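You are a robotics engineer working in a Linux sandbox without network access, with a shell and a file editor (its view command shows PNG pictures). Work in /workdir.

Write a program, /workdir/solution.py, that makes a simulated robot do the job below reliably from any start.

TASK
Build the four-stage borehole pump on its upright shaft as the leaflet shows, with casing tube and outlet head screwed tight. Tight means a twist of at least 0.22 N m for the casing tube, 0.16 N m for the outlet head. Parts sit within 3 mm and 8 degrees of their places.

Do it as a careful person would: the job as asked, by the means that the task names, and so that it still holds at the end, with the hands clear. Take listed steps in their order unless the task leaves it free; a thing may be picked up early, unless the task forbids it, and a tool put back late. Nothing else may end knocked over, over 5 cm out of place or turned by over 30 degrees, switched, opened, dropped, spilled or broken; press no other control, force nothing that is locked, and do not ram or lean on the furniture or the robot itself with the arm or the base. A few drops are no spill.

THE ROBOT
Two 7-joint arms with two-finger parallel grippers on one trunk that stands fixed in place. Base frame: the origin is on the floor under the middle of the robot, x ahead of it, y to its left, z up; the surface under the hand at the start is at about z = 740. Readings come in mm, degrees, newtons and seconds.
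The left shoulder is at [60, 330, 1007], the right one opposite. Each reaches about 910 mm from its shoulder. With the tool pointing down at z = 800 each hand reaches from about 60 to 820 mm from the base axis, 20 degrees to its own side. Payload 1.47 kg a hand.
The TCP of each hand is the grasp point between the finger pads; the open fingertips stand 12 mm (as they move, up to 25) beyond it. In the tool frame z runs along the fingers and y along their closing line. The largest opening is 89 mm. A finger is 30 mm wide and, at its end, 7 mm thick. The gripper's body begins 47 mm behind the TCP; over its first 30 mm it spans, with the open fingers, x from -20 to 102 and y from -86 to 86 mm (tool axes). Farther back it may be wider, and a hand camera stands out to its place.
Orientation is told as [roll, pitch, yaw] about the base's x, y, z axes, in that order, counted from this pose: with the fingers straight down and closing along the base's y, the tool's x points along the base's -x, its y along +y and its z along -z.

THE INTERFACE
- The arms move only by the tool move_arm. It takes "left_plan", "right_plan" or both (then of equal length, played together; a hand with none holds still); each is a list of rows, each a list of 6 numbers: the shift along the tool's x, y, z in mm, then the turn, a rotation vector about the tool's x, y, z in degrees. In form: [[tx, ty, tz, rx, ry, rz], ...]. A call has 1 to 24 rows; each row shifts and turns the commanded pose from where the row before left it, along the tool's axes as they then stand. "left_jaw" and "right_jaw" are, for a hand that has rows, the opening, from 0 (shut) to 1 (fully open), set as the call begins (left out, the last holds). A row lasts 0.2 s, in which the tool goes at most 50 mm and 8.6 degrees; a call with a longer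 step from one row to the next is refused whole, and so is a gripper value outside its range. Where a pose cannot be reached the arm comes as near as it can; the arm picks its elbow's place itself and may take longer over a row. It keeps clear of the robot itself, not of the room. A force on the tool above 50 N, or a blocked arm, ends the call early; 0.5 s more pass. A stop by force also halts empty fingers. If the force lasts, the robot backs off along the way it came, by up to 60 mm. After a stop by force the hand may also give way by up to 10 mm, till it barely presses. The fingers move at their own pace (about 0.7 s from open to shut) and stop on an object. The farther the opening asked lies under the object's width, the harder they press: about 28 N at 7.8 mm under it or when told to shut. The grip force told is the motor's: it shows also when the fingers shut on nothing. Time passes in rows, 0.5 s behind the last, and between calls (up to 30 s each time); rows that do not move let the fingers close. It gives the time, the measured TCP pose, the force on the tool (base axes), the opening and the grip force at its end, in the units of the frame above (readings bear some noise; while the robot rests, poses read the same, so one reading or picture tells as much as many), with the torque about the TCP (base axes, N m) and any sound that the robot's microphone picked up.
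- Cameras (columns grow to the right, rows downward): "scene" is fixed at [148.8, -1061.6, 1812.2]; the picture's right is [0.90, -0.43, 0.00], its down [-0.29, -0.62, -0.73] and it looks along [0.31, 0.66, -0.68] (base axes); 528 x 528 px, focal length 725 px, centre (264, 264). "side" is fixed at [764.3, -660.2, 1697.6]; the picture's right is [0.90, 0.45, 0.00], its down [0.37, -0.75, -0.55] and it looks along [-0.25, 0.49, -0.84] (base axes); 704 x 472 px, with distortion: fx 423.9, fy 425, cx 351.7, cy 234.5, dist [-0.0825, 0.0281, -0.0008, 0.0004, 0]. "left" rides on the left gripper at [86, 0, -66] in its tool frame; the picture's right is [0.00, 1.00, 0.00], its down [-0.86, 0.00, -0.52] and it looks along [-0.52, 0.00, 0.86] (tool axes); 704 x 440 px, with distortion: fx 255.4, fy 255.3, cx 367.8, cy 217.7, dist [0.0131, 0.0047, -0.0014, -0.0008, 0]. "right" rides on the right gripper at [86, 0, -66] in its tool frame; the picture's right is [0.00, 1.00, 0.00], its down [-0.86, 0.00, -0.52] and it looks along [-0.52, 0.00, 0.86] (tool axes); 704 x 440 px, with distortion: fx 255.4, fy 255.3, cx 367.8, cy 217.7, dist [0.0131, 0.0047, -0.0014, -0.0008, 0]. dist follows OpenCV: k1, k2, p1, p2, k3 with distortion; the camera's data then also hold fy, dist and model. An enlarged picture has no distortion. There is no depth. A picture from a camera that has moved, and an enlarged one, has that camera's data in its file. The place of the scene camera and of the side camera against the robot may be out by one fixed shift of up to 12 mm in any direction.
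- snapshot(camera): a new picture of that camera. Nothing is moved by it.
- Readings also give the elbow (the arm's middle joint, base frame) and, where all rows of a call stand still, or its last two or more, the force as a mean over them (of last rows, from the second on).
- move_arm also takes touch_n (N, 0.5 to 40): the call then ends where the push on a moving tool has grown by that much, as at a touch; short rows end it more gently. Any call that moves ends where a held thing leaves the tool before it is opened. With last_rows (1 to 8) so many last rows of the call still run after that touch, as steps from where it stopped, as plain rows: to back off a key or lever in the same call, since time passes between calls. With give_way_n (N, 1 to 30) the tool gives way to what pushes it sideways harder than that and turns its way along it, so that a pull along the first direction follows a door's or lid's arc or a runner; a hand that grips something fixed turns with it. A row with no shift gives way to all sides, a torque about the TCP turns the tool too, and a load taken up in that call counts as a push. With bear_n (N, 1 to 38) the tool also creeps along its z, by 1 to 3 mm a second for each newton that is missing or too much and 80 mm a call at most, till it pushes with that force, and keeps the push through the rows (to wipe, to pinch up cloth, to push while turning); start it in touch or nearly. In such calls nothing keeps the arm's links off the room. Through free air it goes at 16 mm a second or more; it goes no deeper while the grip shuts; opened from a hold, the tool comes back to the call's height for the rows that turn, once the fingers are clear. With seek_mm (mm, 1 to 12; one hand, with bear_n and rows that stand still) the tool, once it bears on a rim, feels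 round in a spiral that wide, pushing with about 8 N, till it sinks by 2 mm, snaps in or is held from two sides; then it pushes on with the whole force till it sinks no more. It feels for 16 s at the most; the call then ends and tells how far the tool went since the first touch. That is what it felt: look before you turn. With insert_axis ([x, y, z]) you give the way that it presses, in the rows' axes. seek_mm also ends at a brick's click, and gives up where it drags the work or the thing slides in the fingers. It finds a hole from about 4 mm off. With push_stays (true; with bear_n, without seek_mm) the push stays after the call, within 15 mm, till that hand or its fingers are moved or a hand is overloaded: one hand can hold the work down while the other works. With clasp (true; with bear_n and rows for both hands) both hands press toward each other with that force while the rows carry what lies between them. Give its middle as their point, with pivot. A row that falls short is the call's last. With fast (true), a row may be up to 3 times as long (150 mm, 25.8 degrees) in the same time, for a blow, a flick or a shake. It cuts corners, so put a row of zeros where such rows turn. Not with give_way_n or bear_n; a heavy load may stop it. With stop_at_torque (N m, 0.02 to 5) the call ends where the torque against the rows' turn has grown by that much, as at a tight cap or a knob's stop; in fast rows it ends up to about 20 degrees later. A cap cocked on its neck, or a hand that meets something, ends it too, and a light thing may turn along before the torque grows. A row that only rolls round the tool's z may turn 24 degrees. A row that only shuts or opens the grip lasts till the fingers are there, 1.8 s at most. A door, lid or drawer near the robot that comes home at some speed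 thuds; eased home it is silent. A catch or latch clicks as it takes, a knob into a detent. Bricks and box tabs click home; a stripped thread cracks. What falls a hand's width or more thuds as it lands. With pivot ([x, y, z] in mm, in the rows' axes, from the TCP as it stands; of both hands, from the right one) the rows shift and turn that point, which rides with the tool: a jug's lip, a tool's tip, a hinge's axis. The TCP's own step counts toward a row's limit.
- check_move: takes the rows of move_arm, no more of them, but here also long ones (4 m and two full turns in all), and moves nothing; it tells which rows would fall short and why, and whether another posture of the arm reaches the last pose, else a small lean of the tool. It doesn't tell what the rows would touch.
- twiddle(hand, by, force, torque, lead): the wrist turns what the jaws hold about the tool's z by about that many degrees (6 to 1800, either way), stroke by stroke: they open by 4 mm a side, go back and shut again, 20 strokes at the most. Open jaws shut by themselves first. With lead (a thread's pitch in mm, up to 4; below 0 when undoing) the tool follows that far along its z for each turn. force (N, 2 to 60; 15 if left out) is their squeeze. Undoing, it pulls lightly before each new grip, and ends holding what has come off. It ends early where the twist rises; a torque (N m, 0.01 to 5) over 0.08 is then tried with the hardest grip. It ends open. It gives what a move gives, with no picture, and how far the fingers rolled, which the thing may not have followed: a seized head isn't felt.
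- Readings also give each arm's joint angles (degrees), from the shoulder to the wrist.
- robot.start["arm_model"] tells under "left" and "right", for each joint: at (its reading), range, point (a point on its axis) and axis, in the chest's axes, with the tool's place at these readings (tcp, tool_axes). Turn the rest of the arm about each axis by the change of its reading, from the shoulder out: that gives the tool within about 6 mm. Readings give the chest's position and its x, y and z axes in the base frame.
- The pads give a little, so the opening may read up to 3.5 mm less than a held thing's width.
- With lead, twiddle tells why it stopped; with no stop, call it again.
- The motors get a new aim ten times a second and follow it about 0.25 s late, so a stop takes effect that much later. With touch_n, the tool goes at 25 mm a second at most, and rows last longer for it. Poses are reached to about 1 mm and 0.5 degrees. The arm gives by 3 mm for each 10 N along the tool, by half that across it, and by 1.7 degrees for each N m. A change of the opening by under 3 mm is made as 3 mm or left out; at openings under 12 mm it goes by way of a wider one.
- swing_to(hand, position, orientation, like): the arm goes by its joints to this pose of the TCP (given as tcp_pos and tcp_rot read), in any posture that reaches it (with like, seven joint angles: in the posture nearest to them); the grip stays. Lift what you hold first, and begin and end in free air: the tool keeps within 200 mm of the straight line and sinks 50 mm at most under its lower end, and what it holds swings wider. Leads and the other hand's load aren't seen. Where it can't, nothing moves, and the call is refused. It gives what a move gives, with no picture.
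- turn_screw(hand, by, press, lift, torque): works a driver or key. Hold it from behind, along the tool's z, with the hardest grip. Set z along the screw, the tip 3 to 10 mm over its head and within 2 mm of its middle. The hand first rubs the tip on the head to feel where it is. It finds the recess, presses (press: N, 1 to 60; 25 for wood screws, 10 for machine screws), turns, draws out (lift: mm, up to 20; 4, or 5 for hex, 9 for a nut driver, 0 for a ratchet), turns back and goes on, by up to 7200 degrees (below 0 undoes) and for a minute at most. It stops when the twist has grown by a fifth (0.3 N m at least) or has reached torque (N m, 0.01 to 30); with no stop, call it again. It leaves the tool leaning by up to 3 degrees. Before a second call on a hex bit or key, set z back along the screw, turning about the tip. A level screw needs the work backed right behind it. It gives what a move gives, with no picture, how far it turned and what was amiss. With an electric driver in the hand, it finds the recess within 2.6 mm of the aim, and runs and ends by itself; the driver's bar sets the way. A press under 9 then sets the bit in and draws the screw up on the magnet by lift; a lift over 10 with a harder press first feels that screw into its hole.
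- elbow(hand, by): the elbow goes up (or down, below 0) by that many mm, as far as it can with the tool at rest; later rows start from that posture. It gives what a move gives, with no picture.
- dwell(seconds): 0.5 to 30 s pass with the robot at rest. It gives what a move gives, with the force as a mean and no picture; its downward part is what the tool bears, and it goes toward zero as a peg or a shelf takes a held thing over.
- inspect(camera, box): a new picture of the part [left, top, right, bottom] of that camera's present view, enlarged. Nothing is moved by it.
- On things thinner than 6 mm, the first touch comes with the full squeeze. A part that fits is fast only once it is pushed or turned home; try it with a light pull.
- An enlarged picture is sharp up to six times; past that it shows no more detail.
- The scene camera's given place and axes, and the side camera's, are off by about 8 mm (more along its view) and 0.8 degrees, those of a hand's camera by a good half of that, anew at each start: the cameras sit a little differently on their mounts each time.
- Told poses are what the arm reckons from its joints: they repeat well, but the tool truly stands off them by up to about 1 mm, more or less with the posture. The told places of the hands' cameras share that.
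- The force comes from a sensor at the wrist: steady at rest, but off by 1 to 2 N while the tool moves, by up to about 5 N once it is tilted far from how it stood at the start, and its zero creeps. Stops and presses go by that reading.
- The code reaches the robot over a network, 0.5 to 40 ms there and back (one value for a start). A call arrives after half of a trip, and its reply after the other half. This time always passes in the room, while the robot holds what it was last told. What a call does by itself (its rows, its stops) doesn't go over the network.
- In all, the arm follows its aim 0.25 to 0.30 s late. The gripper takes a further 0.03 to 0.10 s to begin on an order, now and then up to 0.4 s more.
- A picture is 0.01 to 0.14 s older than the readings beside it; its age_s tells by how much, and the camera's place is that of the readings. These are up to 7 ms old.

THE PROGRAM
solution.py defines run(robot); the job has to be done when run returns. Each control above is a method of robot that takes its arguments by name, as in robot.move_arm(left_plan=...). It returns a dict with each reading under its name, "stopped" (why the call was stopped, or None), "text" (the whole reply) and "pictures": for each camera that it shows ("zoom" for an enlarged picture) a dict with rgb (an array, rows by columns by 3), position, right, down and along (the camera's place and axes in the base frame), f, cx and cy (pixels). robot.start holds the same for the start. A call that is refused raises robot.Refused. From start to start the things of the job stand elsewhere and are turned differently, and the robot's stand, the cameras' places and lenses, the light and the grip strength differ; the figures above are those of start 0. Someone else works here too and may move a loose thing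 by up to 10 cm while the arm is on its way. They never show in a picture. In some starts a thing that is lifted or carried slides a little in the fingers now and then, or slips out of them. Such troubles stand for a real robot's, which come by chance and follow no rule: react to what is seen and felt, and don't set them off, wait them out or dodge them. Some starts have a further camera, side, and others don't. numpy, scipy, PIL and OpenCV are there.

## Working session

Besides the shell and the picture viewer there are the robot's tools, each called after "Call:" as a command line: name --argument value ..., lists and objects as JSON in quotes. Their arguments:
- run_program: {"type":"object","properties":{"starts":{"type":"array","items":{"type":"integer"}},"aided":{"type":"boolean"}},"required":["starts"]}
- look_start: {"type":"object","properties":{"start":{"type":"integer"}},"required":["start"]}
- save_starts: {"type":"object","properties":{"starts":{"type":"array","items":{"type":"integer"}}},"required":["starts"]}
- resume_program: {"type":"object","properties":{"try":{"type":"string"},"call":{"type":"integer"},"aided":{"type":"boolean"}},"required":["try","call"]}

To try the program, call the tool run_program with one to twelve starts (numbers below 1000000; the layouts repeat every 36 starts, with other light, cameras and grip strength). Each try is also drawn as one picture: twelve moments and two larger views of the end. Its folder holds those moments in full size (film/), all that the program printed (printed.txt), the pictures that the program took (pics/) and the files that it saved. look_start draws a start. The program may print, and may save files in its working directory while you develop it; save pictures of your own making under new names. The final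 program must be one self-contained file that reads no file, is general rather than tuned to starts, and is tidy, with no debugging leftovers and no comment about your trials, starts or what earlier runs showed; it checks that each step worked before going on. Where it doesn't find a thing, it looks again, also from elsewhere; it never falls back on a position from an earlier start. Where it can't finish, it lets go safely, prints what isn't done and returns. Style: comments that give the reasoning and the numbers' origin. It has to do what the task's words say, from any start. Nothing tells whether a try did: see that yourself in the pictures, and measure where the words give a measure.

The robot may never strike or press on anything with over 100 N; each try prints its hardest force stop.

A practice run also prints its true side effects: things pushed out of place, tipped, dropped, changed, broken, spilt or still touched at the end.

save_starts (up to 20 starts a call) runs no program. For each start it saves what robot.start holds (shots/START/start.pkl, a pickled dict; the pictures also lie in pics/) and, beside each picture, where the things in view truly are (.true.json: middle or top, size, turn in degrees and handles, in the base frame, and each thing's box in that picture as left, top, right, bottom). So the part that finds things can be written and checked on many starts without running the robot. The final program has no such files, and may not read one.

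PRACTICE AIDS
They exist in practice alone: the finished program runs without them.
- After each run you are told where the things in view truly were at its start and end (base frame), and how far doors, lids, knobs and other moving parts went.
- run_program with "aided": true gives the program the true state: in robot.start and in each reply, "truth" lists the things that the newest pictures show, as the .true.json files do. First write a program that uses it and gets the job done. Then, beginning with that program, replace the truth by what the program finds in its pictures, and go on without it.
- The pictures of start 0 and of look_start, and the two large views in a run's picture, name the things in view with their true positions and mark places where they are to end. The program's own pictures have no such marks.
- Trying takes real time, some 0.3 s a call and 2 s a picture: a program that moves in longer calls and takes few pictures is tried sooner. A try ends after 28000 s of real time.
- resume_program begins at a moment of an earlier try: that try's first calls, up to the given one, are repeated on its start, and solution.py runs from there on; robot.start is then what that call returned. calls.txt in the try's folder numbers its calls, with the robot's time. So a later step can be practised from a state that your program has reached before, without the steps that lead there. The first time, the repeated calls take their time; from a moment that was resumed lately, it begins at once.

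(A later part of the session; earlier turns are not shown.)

```bash
cd /workdir; cat src/17_fit.py src/18_find.py
```

```text
# ------------------------------------------------- fitting outlines to edges

FAINT_EDGE = 0.05       # slope of the log colours per pixel at which an edge counts half


def on_edges(view, points, onward, slopes, power=1.0):
    """How well curves lie on edges that run their way, per point. `onward` is each point moved
    a little along its curve. With power 1 any clear edge counts as 1, whatever its contrast;
    with a lower power strong edges count more, which makes the best place stand out sharper."""
    pixels = view.project(points)
    dx, dy = np.moveaxis(unit(view.project(onward) - pixels + 1e-9), -1, 0)
    slope = sample(slopes, pixels)
    across = slope[..., 0] * (dy * dy - dx * dx) - slope[..., 1] * 2 * dx * dy
    inside = ((pixels > 1) & (pixels < view.size - 2)).all(-1)
    return inside * across / (slope[..., 2] + FAINT_EDGE ** 2) ** power


def fit(views, outline, start, reach, rounds=4):
    """The values at which outline(values, view) lies best on the views' edges, and a score of
    up to 1. It searches a grid within `reach` of the start (the first value is in mm), then
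    ever finer ones; edges are widened to suit each grid, so that none falls between its points."""
    best, step = np.array(start, float), np.array(reach, float) / 3
    grid = np.array(list(itertools.product(*[range(-3, 4) if size else [0] for size in step])))
    for _ in range(rounds):
        values, total = best + grid * step, 0
        for view in views:
            points, onward = outline(values, view)
            blur = 0.4 * step[0] / view.pixel_size(points[len(grid) // 2].mean(0))
            slopes = cv2.GaussianBlur(view.slopes, (0, 0), blur) if blur > 0.5 else view.slopes
            total = total + on_edges(view, points, onward, slopes, 0.75).mean(-1)
        best, step = values[np.argmax(total)], step / 3
    return best, np.mean([on_edges(view, *outline(best[None], view), view.slopes).mean() for view in views])


def circle(radius, height, count=48):
    return radius * level(np.arange(count) * 360 / count) + height * UP


def round_outline(rings):
    """Outline of level circles (radius, height) round an upright axis; values: its foot."""
    return arcs_outline(np.vstack([circle(radius, height) for radius, height in rings]))


def arcs_outline(shape):
    """The same for any points on such circles."""
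    return lambda feet, view: (feet[:, None] + shape, feet[:, None] + shape @ turn(UP).T)


def held_outline(kind, across):
    """The arcs of a part that show between fingers which close along `across`."""
    shape = np.vstack([circle(radius, height, 96) for radius, height in kind.rings])
    return arcs_outline(shape[np.abs(shape @ across) < kind.width / 2 - 1])


def polygon_outline(sides, apothem):
    """Outline of a level regular polygon; values: its middle and the heading of one of its flats."""
    along = np.tile(np.linspace(-0.8, 0.8, 9), sides)[:, None] * apothem * np.tan(np.pi / sides)

    def outline(values, view):
        normals = values[:, 3:] + np.repeat(np.arange(sides) * 360 / sides, 9)
        points = values[:, None, :3] + apothem * level(normals) + along * level(normals + 90)
        return points, points + 0.1 * level(normals + 90)
    return outline


def lying_outline(kind):
    """Outline of a part on its side; values: the point under its middle, and its axis's heading."""
    length = kind.underside[0][1] if kind.underside else kind.height      # of its full wall
    count = int(np.clip(16 * length / (np.pi * kind.radius), 3, 24))      # points on a flank
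    ends, flanks = np.linspace(-0.9, 0.9, 16), np.linspace(-0.9, 0.9, count)
    lengthwise = np.r_[-np.ones(16), np.ones(16), flanks, flanks]
    roundwise = np.r_[ends, ends, -np.ones(count), np.ones(count)]
    on_end = np.arange(len(lengthwise)) < 32

    def outline(values, view):
        middle = values[:, None, :3] + kind.radius * UP
        axis, across = level(values[:, 3:]), level(values[:, 3:] + 90)
        # Seen along the axis, the camera stands at this angle round the part, and sees this far round.
        aside, above = np.sum((view.place - middle) * across, -1), view.place[2] - middle[..., 2]
        facing, half = np.arctan2(above, aside), np.arccos(np.minimum(kind.radius / np.hypot(above, aside), 1))

        def surface(lengthwise, roundwise):
            angle = (facing + half * roundwise)[..., None]
            return (middle + axis * lengthwise[:, None] * length / 2
                    + kind.radius * (across * np.cos(angle) + UP * np.sin(angle)))
        return surface(lengthwise, roundwise), surface(lengthwise + 0.01 * ~on_end, roundwise + 0.01 * on_end)
    return outline


# -------------------------------------------------------------- finding things

def within(colours, ranges):
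    return ((colours > np.array(ranges)[:, 0]) & (colours < np.array(ranges)[:, 1])).all(-1)


def colour_at(view, points):
    return np.median(colour(sample(view.tone, view.project(points)[None])[0]), 0)


def ring_places(view, rings, floor):
    """Feet of whatever shows rings of the size of the clearest of these, at their height."""
    height = rings[0][1]
    covered = view.on_plane(np.array([[0, 0], [1, 0], [0, 1], [1, 1]]) * view.size, floor + height)[:, :2]
    low, high = np.maximum(covered.min(0), FIELD[0]), np.minimum(covered.max(0), FIELD[1])
    if (high - low).min() < 20:
        return []
    tone, seen = view.plan(low, high - low, floor + height)
    slopes = edge_tensor(tone)
    slopes *= (seen / (slopes[..., 2] + FAINT_EDGE ** 2))[..., None]
    y, x = np.mgrid[-32:33, -32:33]
    pattern = sum(np.exp(-2 * (np.hypot(x, y) - r) ** 2) / r for r, z in rings if abs(z - height) < 1)
    pattern, twice = pattern / pattern.sum(), 2 * np.arctan2(y, x)
    score = (cv2.filter2D(slopes[..., 0], -1, pattern * np.cos(twice))
             + cv2.filter2D(slopes[..., 1], -1, pattern * np.sin(twice)))
    rows, columns = np.nonzero((score > 0.4) & (score == maximum_filter(score, 15)))
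    return [at_height(low + place, floor) for place in zip(columns, rows)]


def likeness(view, thing):
    """How well the view shows this part standing there: about 0.7 to 1 for the real one."""
    if not all(within(colour_at(view, thing.foot + circle(r, z)), ranges) for r, z, ranges in thing.kind.bands):
        return 0.0
    return on_edges(view, *round_outline(thing.rings())(thing.foot[None], view), view.slopes).mean()


def confirm(views, thing):
    """Put the part at its best place near there, and score it by the two best views of the place:
    a ring at another height fits in one view only, and in the others something may hide the part."""
    views = [view for view in views if view.shows(thing.foot + circle(*thing.rings()[0], 8)).all()] or views
    thing.foot, _ = fit(views, round_outline(thing.rings()), thing.foot, (1.5, 1.5, 0), 1)
    thing.score = np.mean(sorted(likeness(view, thing) for view in views)[-2:])


def find_standing(views, kinds, floor=BENCH):
    """The parts that stand, upright or upside down, on the bench or the plate in these views."""
    sightings = []
    for kind, view in itertools.product(kinds, views):
        for rings, axis in ((kind.rings, UP), (kind.underside, -UP)):
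            for foot in ring_places(view, rings, floor) if rings else ():
                thing, ground = Thing(kind, foot, axis), colour_at(view, foot + circle(kind.radius + 7, 0))
                # What is round it tells a part from a picture on the leaflet.
                if (kind is BASE or within(ground, WOOD) or within(ground, SLATE)) and likeness(view, thing) > 0.5:
                    confirm(views, thing)
                    sightings.append(thing)
    things = []
    # Large parts go first, since their hubs and holes can look like small parts.
    for sighting in sorted(sightings, key=lambda s: (s.kind.radius < 10, -s.score)):
        if sighting.score > 0.55 and all(
                np.linalg.norm(sighting.foot - other.foot) > sighting.kind.radius + other.kind.radius - 6
                for other in things if other.kind is not BASE):
            things.append(sighting)
    return things


def colour_map(views, ranges, z=BENCH):
    """On a map of the field with 2 mm cells, the share of the views that show this colour."""
    plans = [view.plan(FIELD[0], (FIELD[1] - FIELD[0]) / 2, z, 2.0) for view in views]
    votes = sum(within(colour(tone), ranges) & seen for tone, seen in plans)
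    return votes / np.maximum(sum(seen for _, seen in plans), 1)


def patches(mask, fill, least):
    """The connected patches of such a map as lists of points, the largest first. Gaps under
    `fill` mm are closed, and what is narrower than `least` mm is left out."""
    mask = mask.astype(np.uint8)
    for operation, size in ((cv2.MORPH_CLOSE, fill), (cv2.MORPH_OPEN, least)):
        mask = cv2.morphologyEx(mask, operation, cv2.getStructuringElement(cv2.MORPH_ELLIPSE, (size // 4 * 2 + 1,) * 2))
    count, labels = cv2.connectedComponents(mask)
    return sorted((FIELD[0] + 2.0 * np.argwhere(labels.T == label) for label in range(1, count)), key=len, reverse=True)


def find_leaflet(views, axis):
    """The middle of the leaflet's foot and the heading in which it leans away, or None. It stands
    behind the pump. On a map of the bench, its paper begins along its foot in every view."""
    paper = FIELD[0] + 2.0 * np.argwhere(colour_map(views, WHITE).T > 0.3)
    paper = paper[paper[:, 0] > axis[0]]

    def sharpest_start(heading):
        depths = np.sort(paper @ level(heading)[:2])
        lines = np.arange(axis[0], FIELD[1, 0], 1.0)
        before, at, behind = (np.searchsorted(depths, lines + offset) for offset in (-10, 0, 10))
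        rise = behind - 2 * at + before
        return rise.max(), lines[rise.argmax()], heading
    cells, depth, heading = max(sharpest_start(heading) for heading in np.arange(-30.0, 30.0, 0.5))
    if 4 * cells < 10 * LEAFLET_WIDTH / 3:
        return None
    # The margin along the foot bears no print, and so shows the whole width.
    along = paper[np.abs(paper @ level(heading)[:2] - depth - 6) < 4] @ level(heading + 90)[:2]
    middle = max(np.arange(-400.0, 400.0, 2), key=lambda middle: np.sum(np.abs(along - middle) < LEAFLET_WIDTH / 2))
    note("  leaflet", cells)
    return depth * level(heading) + middle * level(heading + 90) + BENCH * UP, heading


def find_plate(views, axis):
    """Blocks for the pump's square plate, which is turned as its four white bolts are."""
    ring = axis + circle(71, 8, 360)
    white = sum(within(colour(sample(view.tone, view.project(ring)[None])[0]), WHITE) * view.shows(ring) for view in views)
    diagonal = np.angle(white @ np.exp(4j * np.radians(np.arange(360))), deg=True) / 4
    return [block(axis, PLATE_HEIGHT, 0, PLATE_WIDTH, PLATE_WIDTH, diagonal + 45)] + [
        block(axis + 71 * level(diagonal + quarter), 9, 6) for quarter in (0, 90, 180, 270)]


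def find_trays(views):
    """Blocks for red things that are much larger than the spider."""
    boxes = [cv2.minAreaRect(points.astype(np.float32))
             for points in patches(colour_map(views, RED, BENCH + 20) > 0.5, 20, 70)]
    return [block(middle, 35, 3, *size, heading) for middle, size, heading in boxes]


def find_lying(views, kind, room):
    """The likeliest part of this kind on its side, or None. Patches of its colour say about where;
    its edges say the rest. `room` holds the other things, which may have the same colour."""
    shade = STEEL if kind is TUBE else kind.bands[0][2]       # the tube shows a bright streak
    cells = kind.radius * max(2 * kind.radius, kind.height) / 2
    found = [points for view in views
             for points in patches(colour_map([view], shade, BENCH + 1.5 * kind.radius) > 0.5, 6, kind.radius // 3 + 4)
             if cells / 16 < len(points) < 1.5 * cells and room.gaps(at_height(points.mean(0), BENCH + 6), 0) > 5]
    feet = []
    for points in sorted(found, key=len, reverse=True):
        if all(np.linalg.norm(points.mean(0) - foot[:2]) > kind.radius / 2 for foot in feet):
            feet.append(at_height(points.mean(0), BENCH))
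    things = []
    for foot in feet[:12]:
        showing = [view for view in views if view.shows(foot + kind.radius * UP, 30)] or views
        reach = kind.radius if kind is TUBE else kind.radius / 2
        rough, _ = max((fit(showing, lying_outline(kind), (*foot, heading), (reach, reach, 0, 15), 2)
                        for heading in range(0, 180, 30)), key=lambda result: result[1])
        things.append(fit_lying(showing, kind, rough[:3], rough[3], reach / 3))
    note("  lying", kind.name, len(feet), *[np.r_[t.foot[:2], bearing(t.axis), t.score] for t in sorted(things, key=lambda t: -t.score)[:5]])
    return max((thing for thing in things if thing.score > 0.3), key=lambda thing: thing.score, default=None)


def fit_lying(views, kind, foot, heading, reach):
    """A part on its side, within `reach` of there and turned so little that its outline stays as near."""
    swing = min(15, np.degrees(reach / np.hypot(kind.radius, kind.height / 2)))
    values, score = fit(views, lying_outline(kind), (*foot, heading), (reach, reach, 0, swing))
    return Thing(kind, values[:3], level(values[3]), score)
```

```bash
cd /workdir; cat src/20_chain.py src/25_room.py src/30_hand.py
```

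```text
# ---------------------------------------------------------------- kinematics

WRIST_TO_TCP = 247.0


class Chain:
    """One arm's kinematics, for many postures at once; used to choose postures and check room."""

    def __init__(self, model, chest, side):
        self.side = side                      # +1 for the left arm, -1 for the right one
        self.home = np.array(model["at"])
        self.limits = np.array(model["range"])
        self.points = np.array(model["point"]) + chest
        self.axes = unit(np.array(model["axis"]))
        self.tcp = np.array(model["tcp"]) + chest
        self.tool = Rotation.from_matrix(np.array(model["tool_axes"]).T).as_matrix()
        self.shoulder = self.points[0]

    def forward(self, joints):
        """TCP, tool axes, and each joint's point and axis, for rows of joint angles."""
        n = len(joints)
        rot, shift = np.tile(np.eye(3), (n, 1, 1)), np.zeros((n, 3))
        points, axes = np.empty((n, 7, 3)), np.empty((n, 7, 3))
        for i in range(7):
            points[:, i], axes[:, i] = rot @ self.points[i] + shift, rot @ self.axes[i]
            rot = rot @ turn(np.outer(joints[:, i] - self.home[i], self.axes[i]))
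            shift = points[:, i] - rot @ self.points[i]
        return rot @ self.tcp + shift, rot @ self.tool, points, axes

    def solve(self, tcp, tool, near=None):
        """Postures for rows of poses, and which of them are reached with room to spare.

        Of all postures that reach a pose, this takes the one with the elbow up and the wrist
        least twisted, or with `near` the one next to that posture."""
        tcp, tool = np.reshape(tcp, (-1, 3)), np.reshape(tool, (-1, 3, 3))
        if near is None:
            azimuth = bearing(tcp - WRIST_TO_TCP * tool[:, :, 2] - self.shoulder)
            twist = wrap(bearing(tool[:, :, 1]) + 90 - azimuth)
            joints = np.tile([0.0, 15, 0, 110, 0, 45, 0], (len(tcp), 1))
            joints[:, 0], joints[:, 6] = -self.side * azimuth, self.side * twist
            liked, weight = np.zeros(7), np.array([0, 0, 1, 0, 0.5, 0, 0.05])
        else:
            joints = np.array(np.broadcast_to(near, (len(tcp), 7)), float)
            liked, weight = joints.copy(), np.full(7, 0.3)
        for step in range(40):
            p, rot, points, axes = self.forward(joints)
            # Lengths count in units of 200 mm, so that they weigh about as much as radians.
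            miss = np.c_[(tcp - p) / 200, np.radians(turn_of(tool @ rot.transpose(0, 2, 1)))]
            jac = np.concatenate([np.cross(axes, p[:, None] - points) / 200, axes], 2)
            inverse = jac @ np.linalg.inv(jac.transpose(0, 2, 1) @ jac + 2e-3 * np.eye(6))
            pull = np.radians(liked - joints)[..., None] * weight[:, None] * (step < 30)
            move = (inverse @ (miss[..., None] - jac.transpose(0, 2, 1) @ pull) + pull)[..., 0]
            move /= np.maximum(1, np.abs(move).max(1, keepdims=True) / 0.3)
            joints = np.clip(joints + np.degrees(move), *self.limits.T)
        spare = np.minimum(joints - self.limits[:, 0], self.limits[:, 1] - joints).min(1)
        # The arm is fully stretched with joint 4 at 23 degrees.
        return joints, (np.abs(miss).max(1) < 0.005) & (spare > 10) & (joints[:, 3] > 40)


# ----------------------------------------------------------------- clearance

FULL_OPENING = 88.8
FINGER_HALF_WIDTH = 15.0
BODY_RADIUS = 80.0      # of the arms and their pedestals, with the margin that the robot keeps from itself


def finger_reach(opening):
    """How far the fingertips stand beyond the TCP. The fingers ride on 55 mm links that are
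    upright at 20 mm opening, which gives the stated 12 mm when open and 25 mm at most."""
    return 25 - 54.8 + np.sqrt(54.8 ** 2 - (opening / 2 - 10) ** 2)


def hand_balls(opening):
    """Balls (x, y, z, radius in the tool's frame) that wrap the hand; the fingers' come first."""
    tip, pad = finger_reach(opening), opening / 2
    finger = [(x, pad + 3.5, tip - 4, 4.5) for x in (-11, -4, 4, 11)]
    finger += [(x, pad + 6, tip - back, 7.5) for x in (-8, 8) for back in (14, 28)]
    link = [(0, pad + 12, tip - 46, 12), (0, 44 + opening / 3, -43 - opening / 4.5, 15)]
    body = [(0, y, -68, 23) for y in (-32, 0, 32)] + [(0, y, -100, 29) for y in (-24, 24)]
    body += [(20, y, -59, 15) for y in (-14, 0, 14)]                    # the palm's front edge
    body += [(0, 0, -135, 42), (0, 0, -185, 45), (0, 0, -240, 50)]
    body += [(-38, 0, -95, 27), (90, 0, -75, 20), (62, 0, -97, 12)]     # back box, camera, its stick
    return np.array([(x, s * y, z, r) for x, y, z, r in finger + link for s in (1, -1)] + body)


FINGER_BALLS = 16


def block(foot, height, radius=0.0, length=0.0, width=0.0, heading=0.0):
    """An upright obstacle: a rectangle with `radius` added all round, or just a round post."""
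    return np.array(foot[:2]), BENCH + height, radius, np.array([length, width]) / 2, turn(heading * UP)[:2, :2]


class Room:
    """What is in a hand's way: blocks, the leaning leaflet and the robot's own body."""

    def __init__(self, blocks, leaflet=None, body=()):
        self.blocks = blocks
        self.leaflet = leaflet                # middle of its foot, and the heading away from the robot
        self.body = body                      # middles of balls

    def gaps(self, centres, radii):
        """Each ball's distance from the nearest thing, the bench top aside."""
        gap = np.full(centres.shape[:-1], 500.0)
        for middle, top, radius, half, axes in self.blocks:
            beside = np.linalg.norm(np.maximum(np.abs((centres[..., :2] - middle) @ axes) - half, 0), axis=-1) - radius
            above = centres[..., 2] - top
            outside = np.hypot(np.maximum(beside, 0), np.maximum(above, 0))
            gap = np.minimum(gap, outside + np.minimum(np.maximum(beside, above), 0))
        if len(self.body):
            gap = np.minimum(gap, cdist(centres.reshape(-1, 3), self.body).min(1).reshape(gap.shape) - BODY_RADIUS)
        if self.leaflet is not None:
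            foot, heading = self.leaflet
            back, along = (centres - foot) @ level(heading), (centres - foot) @ level(heading + 90)
            up, lean = centres[..., 2] - BENCH, np.radians(LEAFLET_LEAN)
            faces = np.stack([up * np.sin(lean) - back * np.cos(lean),
                              np.abs(along) - LEAFLET_WIDTH / 2, up - LEAFLET_HEIGHT])
            gap = np.minimum(gap, faces.max(0))
        return gap - radii


# -------------------------------------------------------------------- motion

HAND_AT_ZERO = np.diag([-1.0, 1.0, -1.0])     # tool axes at roll = pitch = yaw = 0
CAMERA_ON_TOOL = np.array([86.0, 0.0, -66.0])
CAMERA_LOOK = np.array([-0.5176, 0.0, 0.8556])
STILL = [[0.0] * 6]
TOUCH = 6.0                                   # N; well over the 2 N that the sensor is off in motion
OUT_OF_REACH = 1000.0                         # as a cost


@dataclass
class Grip:
    """A part in the fingers; its foot and its directions are in the tool's frame."""
    kind: Kind
    foot: np.ndarray
    axis: np.ndarray
    upward: np.ndarray = None                 # what is to point up as it is set down, if not its axis
    flats: np.ndarray = None                  # the way that one flat of an impeller's bore faces

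    def bottom(self, tool):
        """From the TCP to the point under the part's middle that is level with its lowest one."""
        axis, half = tool @ self.axis, self.kind.height / 2
        return tool @ self.foot + half * axis - (half * abs(axis[2]) + self.kind.radius * np.hypot(*axis[:2])) * UP

    def balls(self):
        end = min(15.0, self.kind.height / 2)
        return np.array([[*(self.foot + height * self.axis), np.hypot(self.kind.radius, end)]
                         for height in np.linspace(end, self.kind.height - end, 5)])


def posture_cost(joints):
    """Grows as the elbow folds up or stretches out, and as the wrist twists or straightens: a
    straight wrist has to spin round for small moves."""
    elbow, forearm, wrist, roll = joints[:, 3:].T
    return ((np.maximum(elbow - 140, 0) / 10) ** 2 + (np.maximum(60 - elbow, 0) / 15) ** 2
            + (forearm / 110) ** 4 + (roll / 110) ** 4 + (np.maximum(35 - np.abs(wrist), 0) / 8) ** 2)


def shortage(gaps):
    """Cost of the gaps at fingers, hand and arm; steep where one is much less than wanted."""
    return sum(30 * (np.maximum(wanted - gap, 0) / wanted) ** 2 for gap, wanted in zip(gaps, (7, 16, 30)))


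class Hand:
    """One arm with its gripper and camera."""

    def __init__(self, robot, name):
        self.robot, self.name = robot, name
        self.side = 1 if name == "left" else -1
        start = robot.start
        self.chain = Chain(start["arm_model"][name], np.array(start["chest position"]), self.side)
        self.camera = start["pictures"][name]
        self.mount = np.zeros(6)              # the camera's error on its mount, see find_mount()
        self.wood = None                      # the bench's colour, known once it is calibrated
        self.grip = None
        self.parking = np.array([380.0, self.side * 450.0, 1100.0]), attitude(self.side * 20, 15)
        self.read(start)
        self.aim = self.tcp, self.tool        # the commanded pose, from which rows count

    def read(self, reply):
        def told(key):
            return np.array(reply[f"{self.name}_{key}"], float)
        self.tcp, self.joints = told("tcp_pos"), told("joint angles")
        self.tool = Rotation.from_euler("xyz", told("tcp_rot"), degrees=True).as_matrix() @ HAND_AT_ZERO
        self.force, self.torque = told("contact_force"), told("ft_torque")
        self.opening = float(told("grip_width"))
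        self.stopped = reply["stopped"]
        if self.stopped:
            self.aim = self.tcp, self.tool
        if self.grip and self.opening < self.grip.kind.width - 4:
            note("LOST", self.name, self.tcp, self.opening)
            self.grip = None
            raise Setback("it slipped out of the fingers")

    def foot(self):
        """Where the foot of the part in the fingers is."""
        return self.tcp + self.tool @ self.grip.foot

    def bottom(self):
        return self.tcp + self.grip.bottom(self.tool)

    # ---- moves along straight lines

    def rows(self, rows, opening=None, **options):
        if opening is not None:
            options[self.name + "_jaw"] = float(np.clip(opening / FULL_OPENING, 0, 1))
        reply = self.robot.move_arm(**{self.name + "_plan": rows}, **options)
        note_move("rows", self, reply, len(rows), options)
        self.read(reply)

    def line(self, tcp, tool=None, **options):
        """Go straight towards a pose. Returns False where the move was stopped."""
        start, axes = self.aim
        tool = axes if tool is None else tool
        spin = turn_of(axes.T @ tool)
        count = int(max(1, np.ceil(np.linalg.norm(tcp - start) / 40), np.ceil(np.linalg.norm(spin) / 8)))
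        rows = [[*((axes @ turn(spin * i / count)).T @ (tcp - start) / count).tolist(), *(spin / count).tolist()]
                for i in range(count)]
        self.aim = np.array(tcp, float), tool
        for first in range(0, count, 24):
            self.rows(rows[first:first + 24], **options)
            if self.stopped:
                return False
        return True

    def go(self, tcp, tool=None, within=1.2, **options):
        """Go straight to a pose through free air, and see that it is reached."""
        tool = self.aim[1] if tool is None else tool
        for _ in range(3):
            if not self.line(tcp, tool, **options):
                raise Setback("the hand was stopped on its way")
            if np.linalg.norm(self.tcp - tcp) > within:
                self.rest()
            if np.linalg.norm(self.tcp - tcp) <= within:
                return
            # In awkward postures the arm falls short and says nothing; rows then count from there.
            self.aim = self.tcp, self.tool
        if np.linalg.norm(self.tcp - tcp) > 2 * within:
            raise Setback("the arm does not reach")

    def rise(self, height):
        if self.aim[0][2] < height:
            self.go(at_height(self.aim[0], height), within=4)

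    def feel_down(self, depth):
        """Go down by so much at most; True where that ended at a touch."""
        return not self.line(self.aim[0] - depth * UP, touch_n=TOUCH)

    def jaws(self, opening):
        """Set the opening; opening the jaws lets go of what they hold."""
        if opening > self.opening:
            self.grip = None
        if abs(opening - self.opening) > 1:
            self.rows(STILL, opening)

    def take(self, grip):
        self.jaws(0)
        note("  shut", self.opening)
        # The head is an octagon, which the jaws may meet across its corners.
        if not -2 < self.opening - grip.kind.width < (4.5 if grip.kind is HEAD else 2):
            raise Setback("the fingers have not closed on it")
        self.grip = grip

    def rest(self):
        """Stand still for a steady force reading."""
        self.rows(STILL * 2)
        return self.force

    # ---- judging ways

    def pedestal(self):
        return np.linspace(at_height(self.chain.shoulder, BENCH), self.chain.shoulder, 6)

    def parked_arm(self):
        """Points along the arm, from the shoulder to the camera, as it stands when parked."""
        tcp, tool, points, _ = (value[0] for value in self.chain.forward(self.chain.solve(*self.parking)[0]))
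        corners = np.array([*points[[0, 3, 4, 6]], tcp, tcp + tool @ CAMERA_ON_TOOL])
        return np.linspace(corners[:-1], corners[1:], 6).reshape(-1, 3)

    def clearance(self, room, joints, opening=None, grip=None):
        """For rows of postures: the least gap at the fingers, at the rest of the hand and at the arm."""
        tcp, tool, points, axes = self.chain.forward(np.reshape(joints, (-1, 7)))
        balls = hand_balls(self.opening if opening is None else opening)
        centres = tcp[:, None] + balls[:, :3] @ tool.transpose(0, 2, 1)
        gaps = room.gaps(centres, balls[:, 3])
        body = slice(FINGER_BALLS, None)
        gaps[:, body] = np.minimum(gaps[:, body], centres[:, body, 2] - balls[body, 3] - BENCH)
        if grip:
            load = grip.balls()
            gaps = np.hstack([gaps, room.gaps(tcp[:, None] + load[:, :3] @ tool.transpose(0, 2, 1), load[:, 3])])
        # The forearm lies along joint 5's axis, 343 mm long, and is thickest at the wrist.
        wrist, elbow = points[:, 4], points[:, 3]
        along = axes[:, 4] * np.sign(np.sum(axes[:, 4] * (elbow - wrist), 1, keepdims=True))
        arm = np.stack([wrist + along * far for far in range(0, 350, 57)] + [elbow], 1)
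        radii = np.array([62, 58, 52, 48, 48, 48, 48, 65])
        arm_gaps = np.minimum(room.gaps(arm, radii), arm[..., 2] - radii - BENCH)
        return gaps[:, :FINGER_BALLS].min(1), gaps[:, FINGER_BALLS:].min(1), arm_gaps.min(1)

    def carrying_costs(self, room, joints, grip, stops):
        """The worst cost met on straight lines from that posture through the stops, and that of the
        last posture. Each stop is a pair of TCPs and tool axes, with a row for each way to be judged."""
        joints = np.tile(joints, (len(stops[0][0]), 1))
        tcp, tool = self.chain.forward(joints)[:2]
        worst = np.zeros(len(joints))
        for next_tcp, next_tool in stops:
            spin = turn_of(tool.transpose(0, 2, 1) @ next_tool)
            steps = 1 + int(max(np.linalg.norm(next_tcp - tcp, axis=1).max() / 60, np.linalg.norm(spin, axis=1).max() / 15))
            for share in np.arange(1, steps + 1) / steps:
                joints, reached = self.chain.solve(tcp + share * (next_tcp - tcp), tool @ turn(share * spin), joints)
                gaps = self.clearance(room, joints, grip.kind.width, grip)
                cost = posture_cost(joints) + shortage(gaps) + OUT_OF_REACH * ~reached
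                worst = np.maximum(worst, cost)
            tcp, tool = next_tcp, next_tool
        return worst + cost

    # ---- moves by the joints

    def swing(self, tcp, tool, joints):
        angles = Rotation.from_matrix(tool @ HAND_AT_ZERO).as_euler("xyz", degrees=True)
        reply = self.robot.swing_to(hand=self.name, position=tcp.tolist(), orientation=angles.tolist(),
                                    like=joints.tolist())
        self.aim = tcp, tool
        note_move("swing", self, reply, np.abs(reply[self.name + "_joint angles"] - joints).max())
        self.read(reply)
        if self.stopped:
            raise Setback("the hand was stopped on its way")

    def travel(self, room, tcp, tool, joints=None):
        """Take the empty hand to a pose by a way that is clear: a swing, with a straight rise
        before it and a straight descent after it where that is needed.

        Swings also put the arm back into a chosen posture; in rows alone, elbow and wrist
        drift until a joint is at its limit."""
        tcp = np.array(tcp, float)
        if joints is None:
            joints = self.chain.solve(tcp, tool)[0][0]
        # A swing keeps clear of the robot itself, but a straight rise can run into the other arm.
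        room, body = Room(room.blocks, room.leaflet), Room([], body=room.body)
        here, there = np.min(self.clearance(room, [self.joints, joints]), 0)
        if there < 0:
            raise Setback(f"the {self.name} hand has no room there")
        # The way should be 30 mm clear, or no tighter than its ends are.
        wanted = min(30.0, here - 3, there - 3)
        for height in (0, 950, 1000, 1050, 1100, 1150):
            start, end = (at_height(point, max(point[2], height)) for point in (self.aim[0], tcp))
            first, last = self.chain.solve([start, end], [self.aim[1], tool], [self.joints, joints])[0]
            postures = np.linspace([self.joints, first, last], [first, last, joints], 25).reshape(-1, 7)
            lowest = self.chain.forward(postures)[0][:, 2].min()
            before, risen = np.min(self.clearance(body, [self.joints, first]), 0)
            if (np.min(self.clearance(room, postures)) < wanted or lowest < min(tcp[2], self.tcp[2]) - 15
                    or risen < min(before, 0) - 10):
                continue
            if start[2] > self.aim[0][2] and not self.line(start):
                raise Setback("the hand was stopped on its way")
            try:
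                self.swing(end, tool, last)
            except self.robot.Refused as why:
                note("  refused", why, start, end)
                continue
            if end[2] > tcp[2]:
                self.go(tcp, within=4)
            return
        raise Setback(f"the {self.name} hand finds no clear way")

    # ---- pictures

    def pixels(self, points):
        """Roughly where the camera now sees these points; the lens distorts little."""
        across = np.array([0.0, 1.0, 0.0])
        axes = self.tool @ np.column_stack([across, np.cross(CAMERA_LOOK, across), CAMERA_LOOK])
        local = (points - self.tcp - self.tool @ CAMERA_ON_TOOL) @ axes - self.mount[:3]
        return local[..., :2] / local[..., 2:] * self.camera["f"] + [self.camera["cx"], self.camera["cy"]]

    def picture(self, box):
        reply = self.robot.inspect(camera=self.name, box=[int(round(edge)) for edge in box])
        return reply["pictures"]["zoom"]

    def wide_picture(self):
        """The middle of the camera's view, down to the fingertips."""
        middle, tips = self.pixels(self.tcp + self.tool @ [FINGER_HALF_WIDTH, 0, finger_reach(self.opening)])
        return self.picture([middle - 220, 0, middle + 220, tips - 6])

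    def close_up(self, point, radius):
        """An enlarged view that holds a ball of this radius round the point."""
        size = np.array(self.camera["rgb"].shape[1::-1])
        ray = unit(point - self.tcp - self.tool @ CAMERA_ON_TOOL)
        across = np.array([self.tool[:, 1], unit(np.cross(ray, self.tool[:, 1]))])
        pixels = self.pixels(point + radius * np.vstack([across, -across]))
        # Beyond six times, enlarging shows no more.
        half = size / 2 * np.clip((np.ptp(pixels, axis=0) / size).max(), 1 / 6, 1)
        middle = np.clip((pixels.min(0) + pixels.max(0)) / 2, half, size - half)
        note("  picture", self.name, point, radius)
        return View(self.picture([*(middle - half), *(middle + half)]), self.mount, self.wood)

    def calibrate(self, pictures):
        """Learn the camera's mount and the bench's colour, if these pictures agree well enough."""
        wood = np.median(np.vstack([picture["rgb"].reshape(-1, 3) for picture in pictures]), 0)
        mount, error = find_mount([View(picture, np.zeros(6), wood) for picture in pictures])
        note("calibrated", self.name, mount, error, wood)
        if error < 0.6:
            self.mount, self.wood = mount, wood
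```

```bash
cd /workdir; cat src/40_bench.py src/50_parts.py
```

```text
# ------------------------------------------------------------ the bench's map

# Places of the right hand's camera (x, y, z, heading, lean) for a look round; the left hand's are
# their mirror image. They see every spot twice or more, lie well above all that stands on the
# bench, and differ enough in heading, lean and height to tell the camera's mount.
SURVEY = ((430, -420, 1130, -30, 10), (740, -400, 1120, -20, 16), (560, -300, 1060, 80, 16),
          (720, -150, 1120, 10, 22), (560, -80, 1180, -50, 25), (430, -150, 1130, 20, 16))
SECOND_SURVEY = ((400, -280, 1080, 10, 16), (600, -470, 1080, -40, 16), (800, -330, 1100, 0, 25),
                 (660, -250, 1060, 40, 16), (680, 0, 1080, 30, 22), (440, 0, 1080, 50, 16))


class Bench:
    """What is known of the things on the bench, kept up to date by looking."""

    def __init__(self, hands):
        self.hands = hands
        self.things = []                      # loose parts
        self.lifted = []                      # the last one that was lifted, as it stood
        self.stack = []                       # parts on the pump, as (kind, height of its foot)
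        self.axis = None                      # foot of the pump's axis
        self.leaflet = None
        self.plate, self.trays = [], []       # blocks
        self.tried = []                       # hands and places of their wrists, in the step at hand

    def stack_top(self):
        return max(height + kind.height for kind, height in [(BASE, 0), *self.stack])

    def top(self):
        """Height of the tallest thing on the bench, the leaflet aside."""
        return max(SHAFT_TOP, self.stack_top())

    def needed(self):
        """Kinds of the parts that should be loose on the bench."""
        return [kind for kind, _ in STEPS[len(self.stack):]]

    def other(self, hand):
        return self.hands[self.hands[0] is hand]

    def room(self, hand=None, without=None, pump=True):
        """The obstacles, with the robot's body as that hand meets it, if one is given.
        Until the pump is found, all the bench is taken to be as tall as its shaft."""
        if self.axis is None:
            return Room([block((0, 0), SHAFT_TOP, 2000)])
        # Other people's work, which is not mapped, begins about 700 mm to either side of the pump.
        blocks = self.trays + [block(self.axis + [200, side * 890, 0], 400, 0, 700, 400) for side in (1, -1)]
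        for thing in self.things:
            kind = thing.kind
            if thing is without:
                continue
            top = thing.foot[2] - BENCH + thing.height()
            if thing.lies():
                blocks.append(block(thing.foot, top, 0, kind.height, 2 * kind.radius, bearing(thing.axis)))
            else:
                blocks.append(block(thing.foot, top, kind.radius))
        if pump:
            blocks += [block(self.axis, 22, 35), block(self.axis, self.stack_top(), 30),
                       block(self.axis, SHAFT_TOP, SHAFT_RADIUS), *self.plate]
        body = np.vstack([hand.pedestal(), self.other(hand).pedestal(), self.other(hand).parked_arm()]) if hand else ()
        return Room(blocks, self.leaflet, body)

    def repeats(self, hand, tcps, tools):
        """Cost of poses that are like one that has been tried in vain, so that a new try differs."""
        wrists = tcps - WRIST_TO_TCP * tools[..., 2]
        return sum(8.0 * (np.linalg.norm(wrists - wrist, axis=-1) < 90) for other, wrist in self.tried if other == hand.name)

    def record_try(self, hand, tcp, tool):
        self.tried.append((hand.name, tcp - WRIST_TO_TCP * tool[:, 2]))

    def park(self, hand):
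        """Take the hand up and aside, out of the other one's way."""
        if np.linalg.norm(hand.tcp - hand.parking[0]) > 10:
            hand.travel(self.room(hand), *hand.parking)

    def call(self, hand, tcp, tool, joints=None):
        """Bring this hand, open, to a pose, with the other one out of its way."""
        self.park(self.other(hand))
        hand.jaws(FULL_OPENING)
        hand.travel(self.room(hand), tcp, tool, joints)

    def tour(self, hand, places):
        """Pictures from those of these places of the camera that the hand gets to."""
        pictures = []
        for x, y, z, heading, lean in places:
            tool = attitude(-hand.side * heading, lean)
            try:
                self.call(hand, np.array([x, -hand.side * y, z]) - tool @ CAMERA_ON_TOOL, tool)
            except Setback as why:
                note("  tour", why)
                continue
            pictures.append(hand.wide_picture())
        return pictures

    def survey(self):
        """Map the bench; look from further places if one of the needed parts is not found."""
        pictures = {hand: [] for hand in self.hands}
        for places in (SURVEY, SECOND_SURVEY):
            for hand in self.hands:
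                pictures[hand] += self.tour(hand, places)
                if hand.wood is None and pictures[hand]:
                    hand.calibrate(pictures[hand])
            if all(hand.wood is not None for hand in self.hands):
                self.draw_map([View(picture, hand.mount, hand.wood) for hand in self.hands for picture in pictures[hand]])
                if self.leaflet and not self.missing():
                    return
        if self.axis is None:
            raise Setback("the pump's base is not found")

    def missing(self):
        return Counter(self.needed()) - Counter(thing.kind for thing in self.things)

    def draw_map(self, views):
        if self.axis is None:
            bases = find_standing(views, [BASE])
            if not bases:
                return
            self.axis = bases[0].foot
            self.plate = find_plate(views, self.axis)
        self.leaflet = find_leaflet(views, self.axis) or self.leaflet
        self.trays = find_trays(views)
        known, self.things = [thing for thing in self.lifted + self.things if thing.sure], []
        self.add(find_standing(views, set(self.needed())))
        # What is still missing has been dropped, or is the tube.
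        self.add(thing for thing in find_standing(views, set(self.missing()), BENCH + PLATE_HEIGHT)
                 if Room(self.plate).gaps(thing.foot, thing.kind.radius) < 0)
        for kind in self.missing():
            if kind.width > 1.9 * kind.radius:            # the others roll back onto their feet
                self.add(filter(None, [find_lying(views, kind, self.room())]))
        # Which end of a part is its top may not show, but is remembered. There is only one tube.
        for old, thing in itertools.product(known, self.things):
            along = old.axis @ thing.axis
            if old.kind is thing.kind and abs(along) > 0.7 and (old.kind is TUBE or np.linalg.norm(old.foot - thing.foot) < 20):
                thing.axis, thing.sure = np.sign(along) * thing.axis, True
        note("MAP", self.axis, self.leaflet, [kind.name for kind in self.missing()])
        for t in self.things: note("   ", t.kind.name, t.foot, t.score, t.axis)

    def add(self, things):
        """Put on the map as many of these as are missing, the clearest first."""
        for thing in sorted(things, key=lambda thing: -thing.score):
            if (self.missing()[thing.kind] and np.linalg.norm(thing.foot - self.axis) > 28 + thing.kind.radius
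                    and all(np.linalg.norm(thing.foot - other.foot) > other.kind.radius for other in self.things)):
                self.things.append(thing)
            else:  # dev
                note("  ignored", thing.kind.name, thing.foot, thing.score)

    def add_newcomers(self, view, near):
        """Add what this view shows near there in places that were free: someone may have moved a part."""
        room = self.room()
        newcomers = [thing for thing in find_standing([view], {thing.kind for thing in self.things} - {TUBE})
                     if np.linalg.norm(thing.foot - near) < 130 and room.gaps(thing.foot + UP, thing.kind.radius) > -3]
        for t in newcomers: note("  NEW", t.kind.name, t.foot, t.score)
        self.things += newcomers
        return newcomers

    @staticmethod
    def free_spots(room, kind, near, count=5):
        """Places with room all round for a part and the fingers, spread out, the nearest first."""
        spots = np.array([[x, y, BENCH] for x in range(400, 720, 20) for y in range(-460, 461, 20)], float)
        gaps = room.gaps(spots + UP, kind.radius)
        spots = spots[gaps >= min(60, gaps.max())]
        chosen = []
        for spot in sorted(spots, key=lambda spot: np.linalg.norm(spot - near)):
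            if all(np.linalg.norm(spot - other) > 110 for other in chosen):
                chosen.append(spot)
        return np.array(chosen[:count])


# ------------------------------------------------------------ planning a grasp

# With the fingers leaning by 44 degrees, the shaft passes in front of the palm, so that a part can
# be carried all the way home, and the hand's camera stands almost straight above the part.
LEAN = 44.0
FITTING_LEANS = LEAN, 40, 50
HEADROOM = 20.0                               # under a part as it is carried over the pump


@dataclass(frozen=True)
class Hold:
    """A way to take a part that is to be turned about the fingers' closing line."""
    lean: float         # of the fingers as they take it
    end_lean: float     # and as they let it go
    pad: tuple          # the point of the pads that takes it: its x, and how far behind the tips
    place: float = 0    # on the part's axis: ahead of its middle if it lies, else above its foot


# The tube is held as near its middle as the palm allows, so that it does not droop.
TUBE_UP = [Hold(lean, end_lean, (0, 12), ahead) for lean, end_lean, ahead
           in ((-22, 68, 15), (-12, 78, 15), (0, 90, 18), (30, -60, -15), (40, -50, -26))]
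TUBE_DOWN = [Hold(lean, lean - 90, (0, 12), height) for lean, height in ((78, 84), (68, 84), (60, 90))]
RING_UP = [Hold(-30, 60, (-12, 2)), Hold(60, -30, (12, 2))]
# Beyond these leans the hand meets the bench. They take the part past its tipping point.
RING_OVER = [Hold(62, -43, (-15, 2.3), 4)]
BUSH_UP = [Hold(0, 60, (-11, 3))]


@dataclass
class Grasp:
    cost: float
    thing: Thing = None
    hand: Hand = None
    tool: np.ndarray = None
    offset: np.ndarray = None                 # of the TCP from the thing's foot
    opening: float = None
    joints: np.ndarray = None
    grip: Grip = None


def cheapest(grasps):
    return min(grasps, key=lambda grasp: grasp.cost, default=Grasp(OUT_OF_REACH))


def judge_poses(bench, room, hand, thing, offsets, tools, opening):
    """Costs of taking a thing from these poses, with the postures there and high above."""
    joints, reached = hand.chain.solve(thing.foot + offsets, tools)
    raised, also = hand.chain.solve(at_height(thing.foot, BENCH + bench.top() + HEADROOM) + offsets, tools, joints)
    gaps = hand.clearance(room, joints, opening)
    costs = np.max([posture_cost(joints + share * (raised - joints)) for share in (0, 0.5, 1)], 0)
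    costs += shortage(gaps) + shortage(hand.clearance(room, raised, FULL_OPENING))
    costs += bench.repeats(hand, thing.foot + offsets, tools)
    costs[~reached | ~also | (np.min(gaps, 0) < 0)] = OUT_OF_REACH
    return costs, joints, raised


def upright_grasps(bench, thing, leans=FITTING_LEANS, lows=(0,), pump=True):
    """For each hand and opening, the best way to take an upright part with one of these leans.
    The fingers go as low as they may on that kind, or down to one of `lows` if that is higher."""
    kind, grasps = thing.kind, []
    ways = np.meshgrid(np.arange(-180.0, 180, 7.5), leans, np.unique(np.maximum(lows, kind.low)))
    headings, leans, lows = (values.ravel() for values in ways)
    # The pads' lowest corners take it a little behind its middle, where their edges have risen
    # by 1.8 mm at most; higher up on a part they have no such room.
    tools = attitude(headings, leans)
    behind = np.where(lows > kind.low, 0, 1.8 / np.tan(np.radians(np.maximum(leans, 22))))
    offsets = np.outer(lows, UP) - behind[:, None] * level(headings) - tools @ [-FINGER_HALF_WIDTH, 0, finger_reach(kind.width)]
    for hand, play in itertools.product(bench.hands, (16, 9)):
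        room = bench.room(hand, without=thing, pump=pump)
        costs, joints, _ = judge_poses(bench, room, hand, thing, offsets, tools, kind.width + play)
        costs += np.abs(leans - LEAN) / 8 + (16 - play) / 3 + lows - kind.low
        i = costs.argmin()
        grip = Grip(kind, -offsets[i] @ tools[i], UP @ tools[i])
        grasps.append(Grasp(costs[i], thing, hand, tools[i], offsets[i], kind.width + play, joints[i], grip))
    return grasps


def moving_grasps(bench, thing):
    """Ways to take a part that is only to be set down again. The fingers may then lean less, and
    may stay above the pump's plate."""
    if thing.upright():
        return upright_grasps(bench, thing, (LEAN, 31, 20, 12, 4), (0, PLATE_HEIGHT + 1.5))
    if thing.kind is TUBE:
        return turning_grasps(bench, thing, TUBE_UP if thing.lies() else TUBE_DOWN)
    return turning_grasps(bench, thing, BUSH_UP if thing.kind.radius < 10 else RING_UP if thing.lies() else RING_OVER)


def turning_grasps(bench, thing, holds):
    """Ways to take a part by these holds, each with the cost of then setting it down turned."""
    kind, grasps, opening = thing.kind, [], thing.kind.width + 16
    headings = bearing(thing.axis) + np.array([0, 180]) if thing.lies() else np.arange(-180.0, 180, 15)
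    for hand, hold in itertools.product(bench.hands, holds):
        room = bench.room(hand, without=thing)
        tools = attitude(headings, np.full(len(headings), hold.lean))
        points = kind.radius * UP + hold.place * level(headings) if thing.lies() else hold.place * UP
        offsets = points - tools @ [hold.pad[0], 0, finger_reach(kind.width) - hold.pad[1]]
        costs, joints, raised = judge_poses(bench, room, hand, thing, offsets, tools, opening)
        for i in np.argsort(costs)[:2]:
            if costs[i] >= OUT_OF_REACH:
                break
            axis, upward = thing.axis @ tools[i], UP @ attitude(0, hold.end_lean)
            if thing.lies() and axis @ upward < 0:
                # Where its top is known, this stands it on its head, and it has to be turned again.
                axis, costs[i] = (axis, costs[i] + 40) if thing.sure else (-axis, costs[i])
            middle = (thing.middle() - thing.foot - offsets[i]) @ tools[i]
            grip = Grip(kind, middle - kind.height / 2 * axis, axis, upward)
            cost = costs[i] + setting_plan(bench, room, hand, raised[i], grip)[0]
            grasps.append(Grasp(cost, thing, hand, tools[i], offsets[i], opening, joints[i], grip))
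    return grasps


def uprighted(tool, direction):
    """The tool's axes, turned by the least that makes this direction of the tool point up."""
    return Rotation.align_vectors([UP], [tool @ direction])[0].as_matrix() @ tool


def setting_plan(bench, room, hand, joints, grip):
    """The best way, from that posture, to set what the hand holds down on a free spot: its cost,
    the TCP at the touch, the height from which it comes down, and the tool's axes."""
    tcp, tool = (value[0] for value in hand.chain.forward(joints[None])[:2])
    tool = uprighted(tool, grip.axis if grip.upward is None else grip.upward)
    ways = itertools.product(bench.free_spots(room, grip.kind, tcp), (90.0, bench.top() + HEADROOM), range(-120, 121, 30))
    spots, heights, turns = (np.array(column) for column in zip(*ways))
    spins = turn(np.outer(turns, UP))
    ends, tools = spots - spins @ grip.bottom(tool), spins @ tool
    costs = hand.carrying_costs(room, joints, grip, [(ends + np.outer(heights, UP), tools), (ends, tools)])
    costs += np.linalg.norm(ends - tcp, axis=1) / 300 + np.abs(turns) / 100
    best = costs.argmin()
    return costs[best], ends[best], heights[best], tools[best]


# ------------------------------------------------------ picking up, setting down

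def locate(view, thing, reach):
    """Correct a thing's place by this view, which has to show it within `reach` of there."""
    if thing.lies():
        seen = fit_lying([view], thing.kind, thing.foot, bearing(thing.axis), reach)
        foot, score, there = seen.foot, seen.score, seen.score > 0.3
        note("  turned by", wrap(bearing(seen.axis) - bearing(thing.axis)))
    else:
        foot, score = fit([view], round_outline(thing.rings()), thing.foot, (reach, reach, 0))
        there = score > 0.5
    note("  located", foot - thing.foot, score, there)
    if not there:
        raise Setback("it is not where it was")
    thing.foot = foot


def approach(bench, grasp):
    """Bring the hand high over a part and look at it. Returns whether all is as mapped."""
    hand, thing = grasp.hand, grasp.thing
    note("TAKE", thing.kind.name, thing.foot, thing.axis, hand.name, "heading", bearing(grasp.tool[:, 1]) + 90, "lean", np.degrees(np.arcsin(grasp.tool[2, 0])), grasp.opening, grasp.cost)
    above = at_height(thing.foot, BENCH + bench.top() + HEADROOM) + grasp.offset
    bench.record_try(hand, thing.foot + grasp.offset, grasp.tool)
    bench.call(hand, above, grasp.tool, hand.chain.solve(above, grasp.tool, grasp.joints)[0][0])
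    view = hand.close_up(thing.focus(), 110)
    locate(view, thing, 6)
    return not bench.add_newcomers(view, thing.foot)


def pick_up(bench, grasp):
    """Take the part that the hand has approached, and lift it clear of all other things."""
    hand, thing, kind = grasp.hand, grasp.thing, grasp.thing.kind
    hand.go(thing.foot + grasp.offset + 75 * UP, within=4, opening=grasp.opening)
    if not thing.upright():
        # From lower down, the camera would see it at too flat an angle, or not at all.
        locate(hand.close_up(thing.focus(), max(kind.radius, kind.height / 2) + 25), thing, 4)
    # The last stretch is felt, from above the tallest loose thing.
    if not hand.line(thing.foot + grasp.offset, touch_n=TOUCH):
        raise Setback("something is in the fingers' way")
    if thing.upright():
        view = hand.close_up(thing.focus(), kind.radius + 10)
        locate(view, thing, 4)
        if kind is IMPELLER:
            grasp.grip.flats = level(find_bore(view, thing.foot, 0, 30)) @ hand.tool
    if np.linalg.norm(thing.foot + grasp.offset - hand.tcp) > 1.2:
        hand.go(thing.foot + grasp.offset)
    hand.take(grasp.grip)
    # The jaws centre the part along their closing line.
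    hand.grip.foot += (thing.foot + grasp.offset - hand.tcp) @ hand.tool * [1, 0, 1]
    bench.things.remove(thing)
    bench.lifted = [thing]
    hand.rise(BENCH + bench.top() + HEADROOM + grasp.offset[2])


def find_bore(view, foot, heading, reach):
    """The heading of one of the flats in an impeller's bore."""
    start = *(foot + IMPELLER.height * UP), heading
    (*_, heading), score = fit([view], polygon_outline(6, BORE_APOTHEM), start, (1, 1, 0, reach))
    note("  bore", heading - start[3], score)
    if score < 0.35:
        raise Setback("its bore does not show")
    return heading


def set_down(bench, hand):
    """Set what the hand holds down on a free spot of the bench. Returns whether it is known to
    rest there as it was held, and has not been left to tip over."""
    grip = hand.grip
    cost, end, height, tool = setting_plan(bench, bench.room(hand), hand, hand.joints, grip)
    note("SET DOWN", grip.kind.name, cost, end + grip.bottom(tool), height, tool @ grip.axis)
    hand.go(end + height * UP, tool, within=4)
    hand.go(end + 70 * UP, within=4)
    if not hand.feel_down(85):
        raise Setback("it does not touch the bench")
    note("  stood", hand.bottom() - end - grip.bottom(tool))
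    axis = hand.tool @ grip.axis
    rest = np.sign(axis[2]) * UP if abs(axis[2]) > 0.5 else level(bearing(axis))
    bench.things.append(Thing(grip.kind, at_height(hand.bottom(), BENCH), rest, sure=True))
    hand.jaws(FULL_OPENING)
    hand.rise(end[2] + 90)
    return axis @ rest > np.cos(np.radians(5))
```

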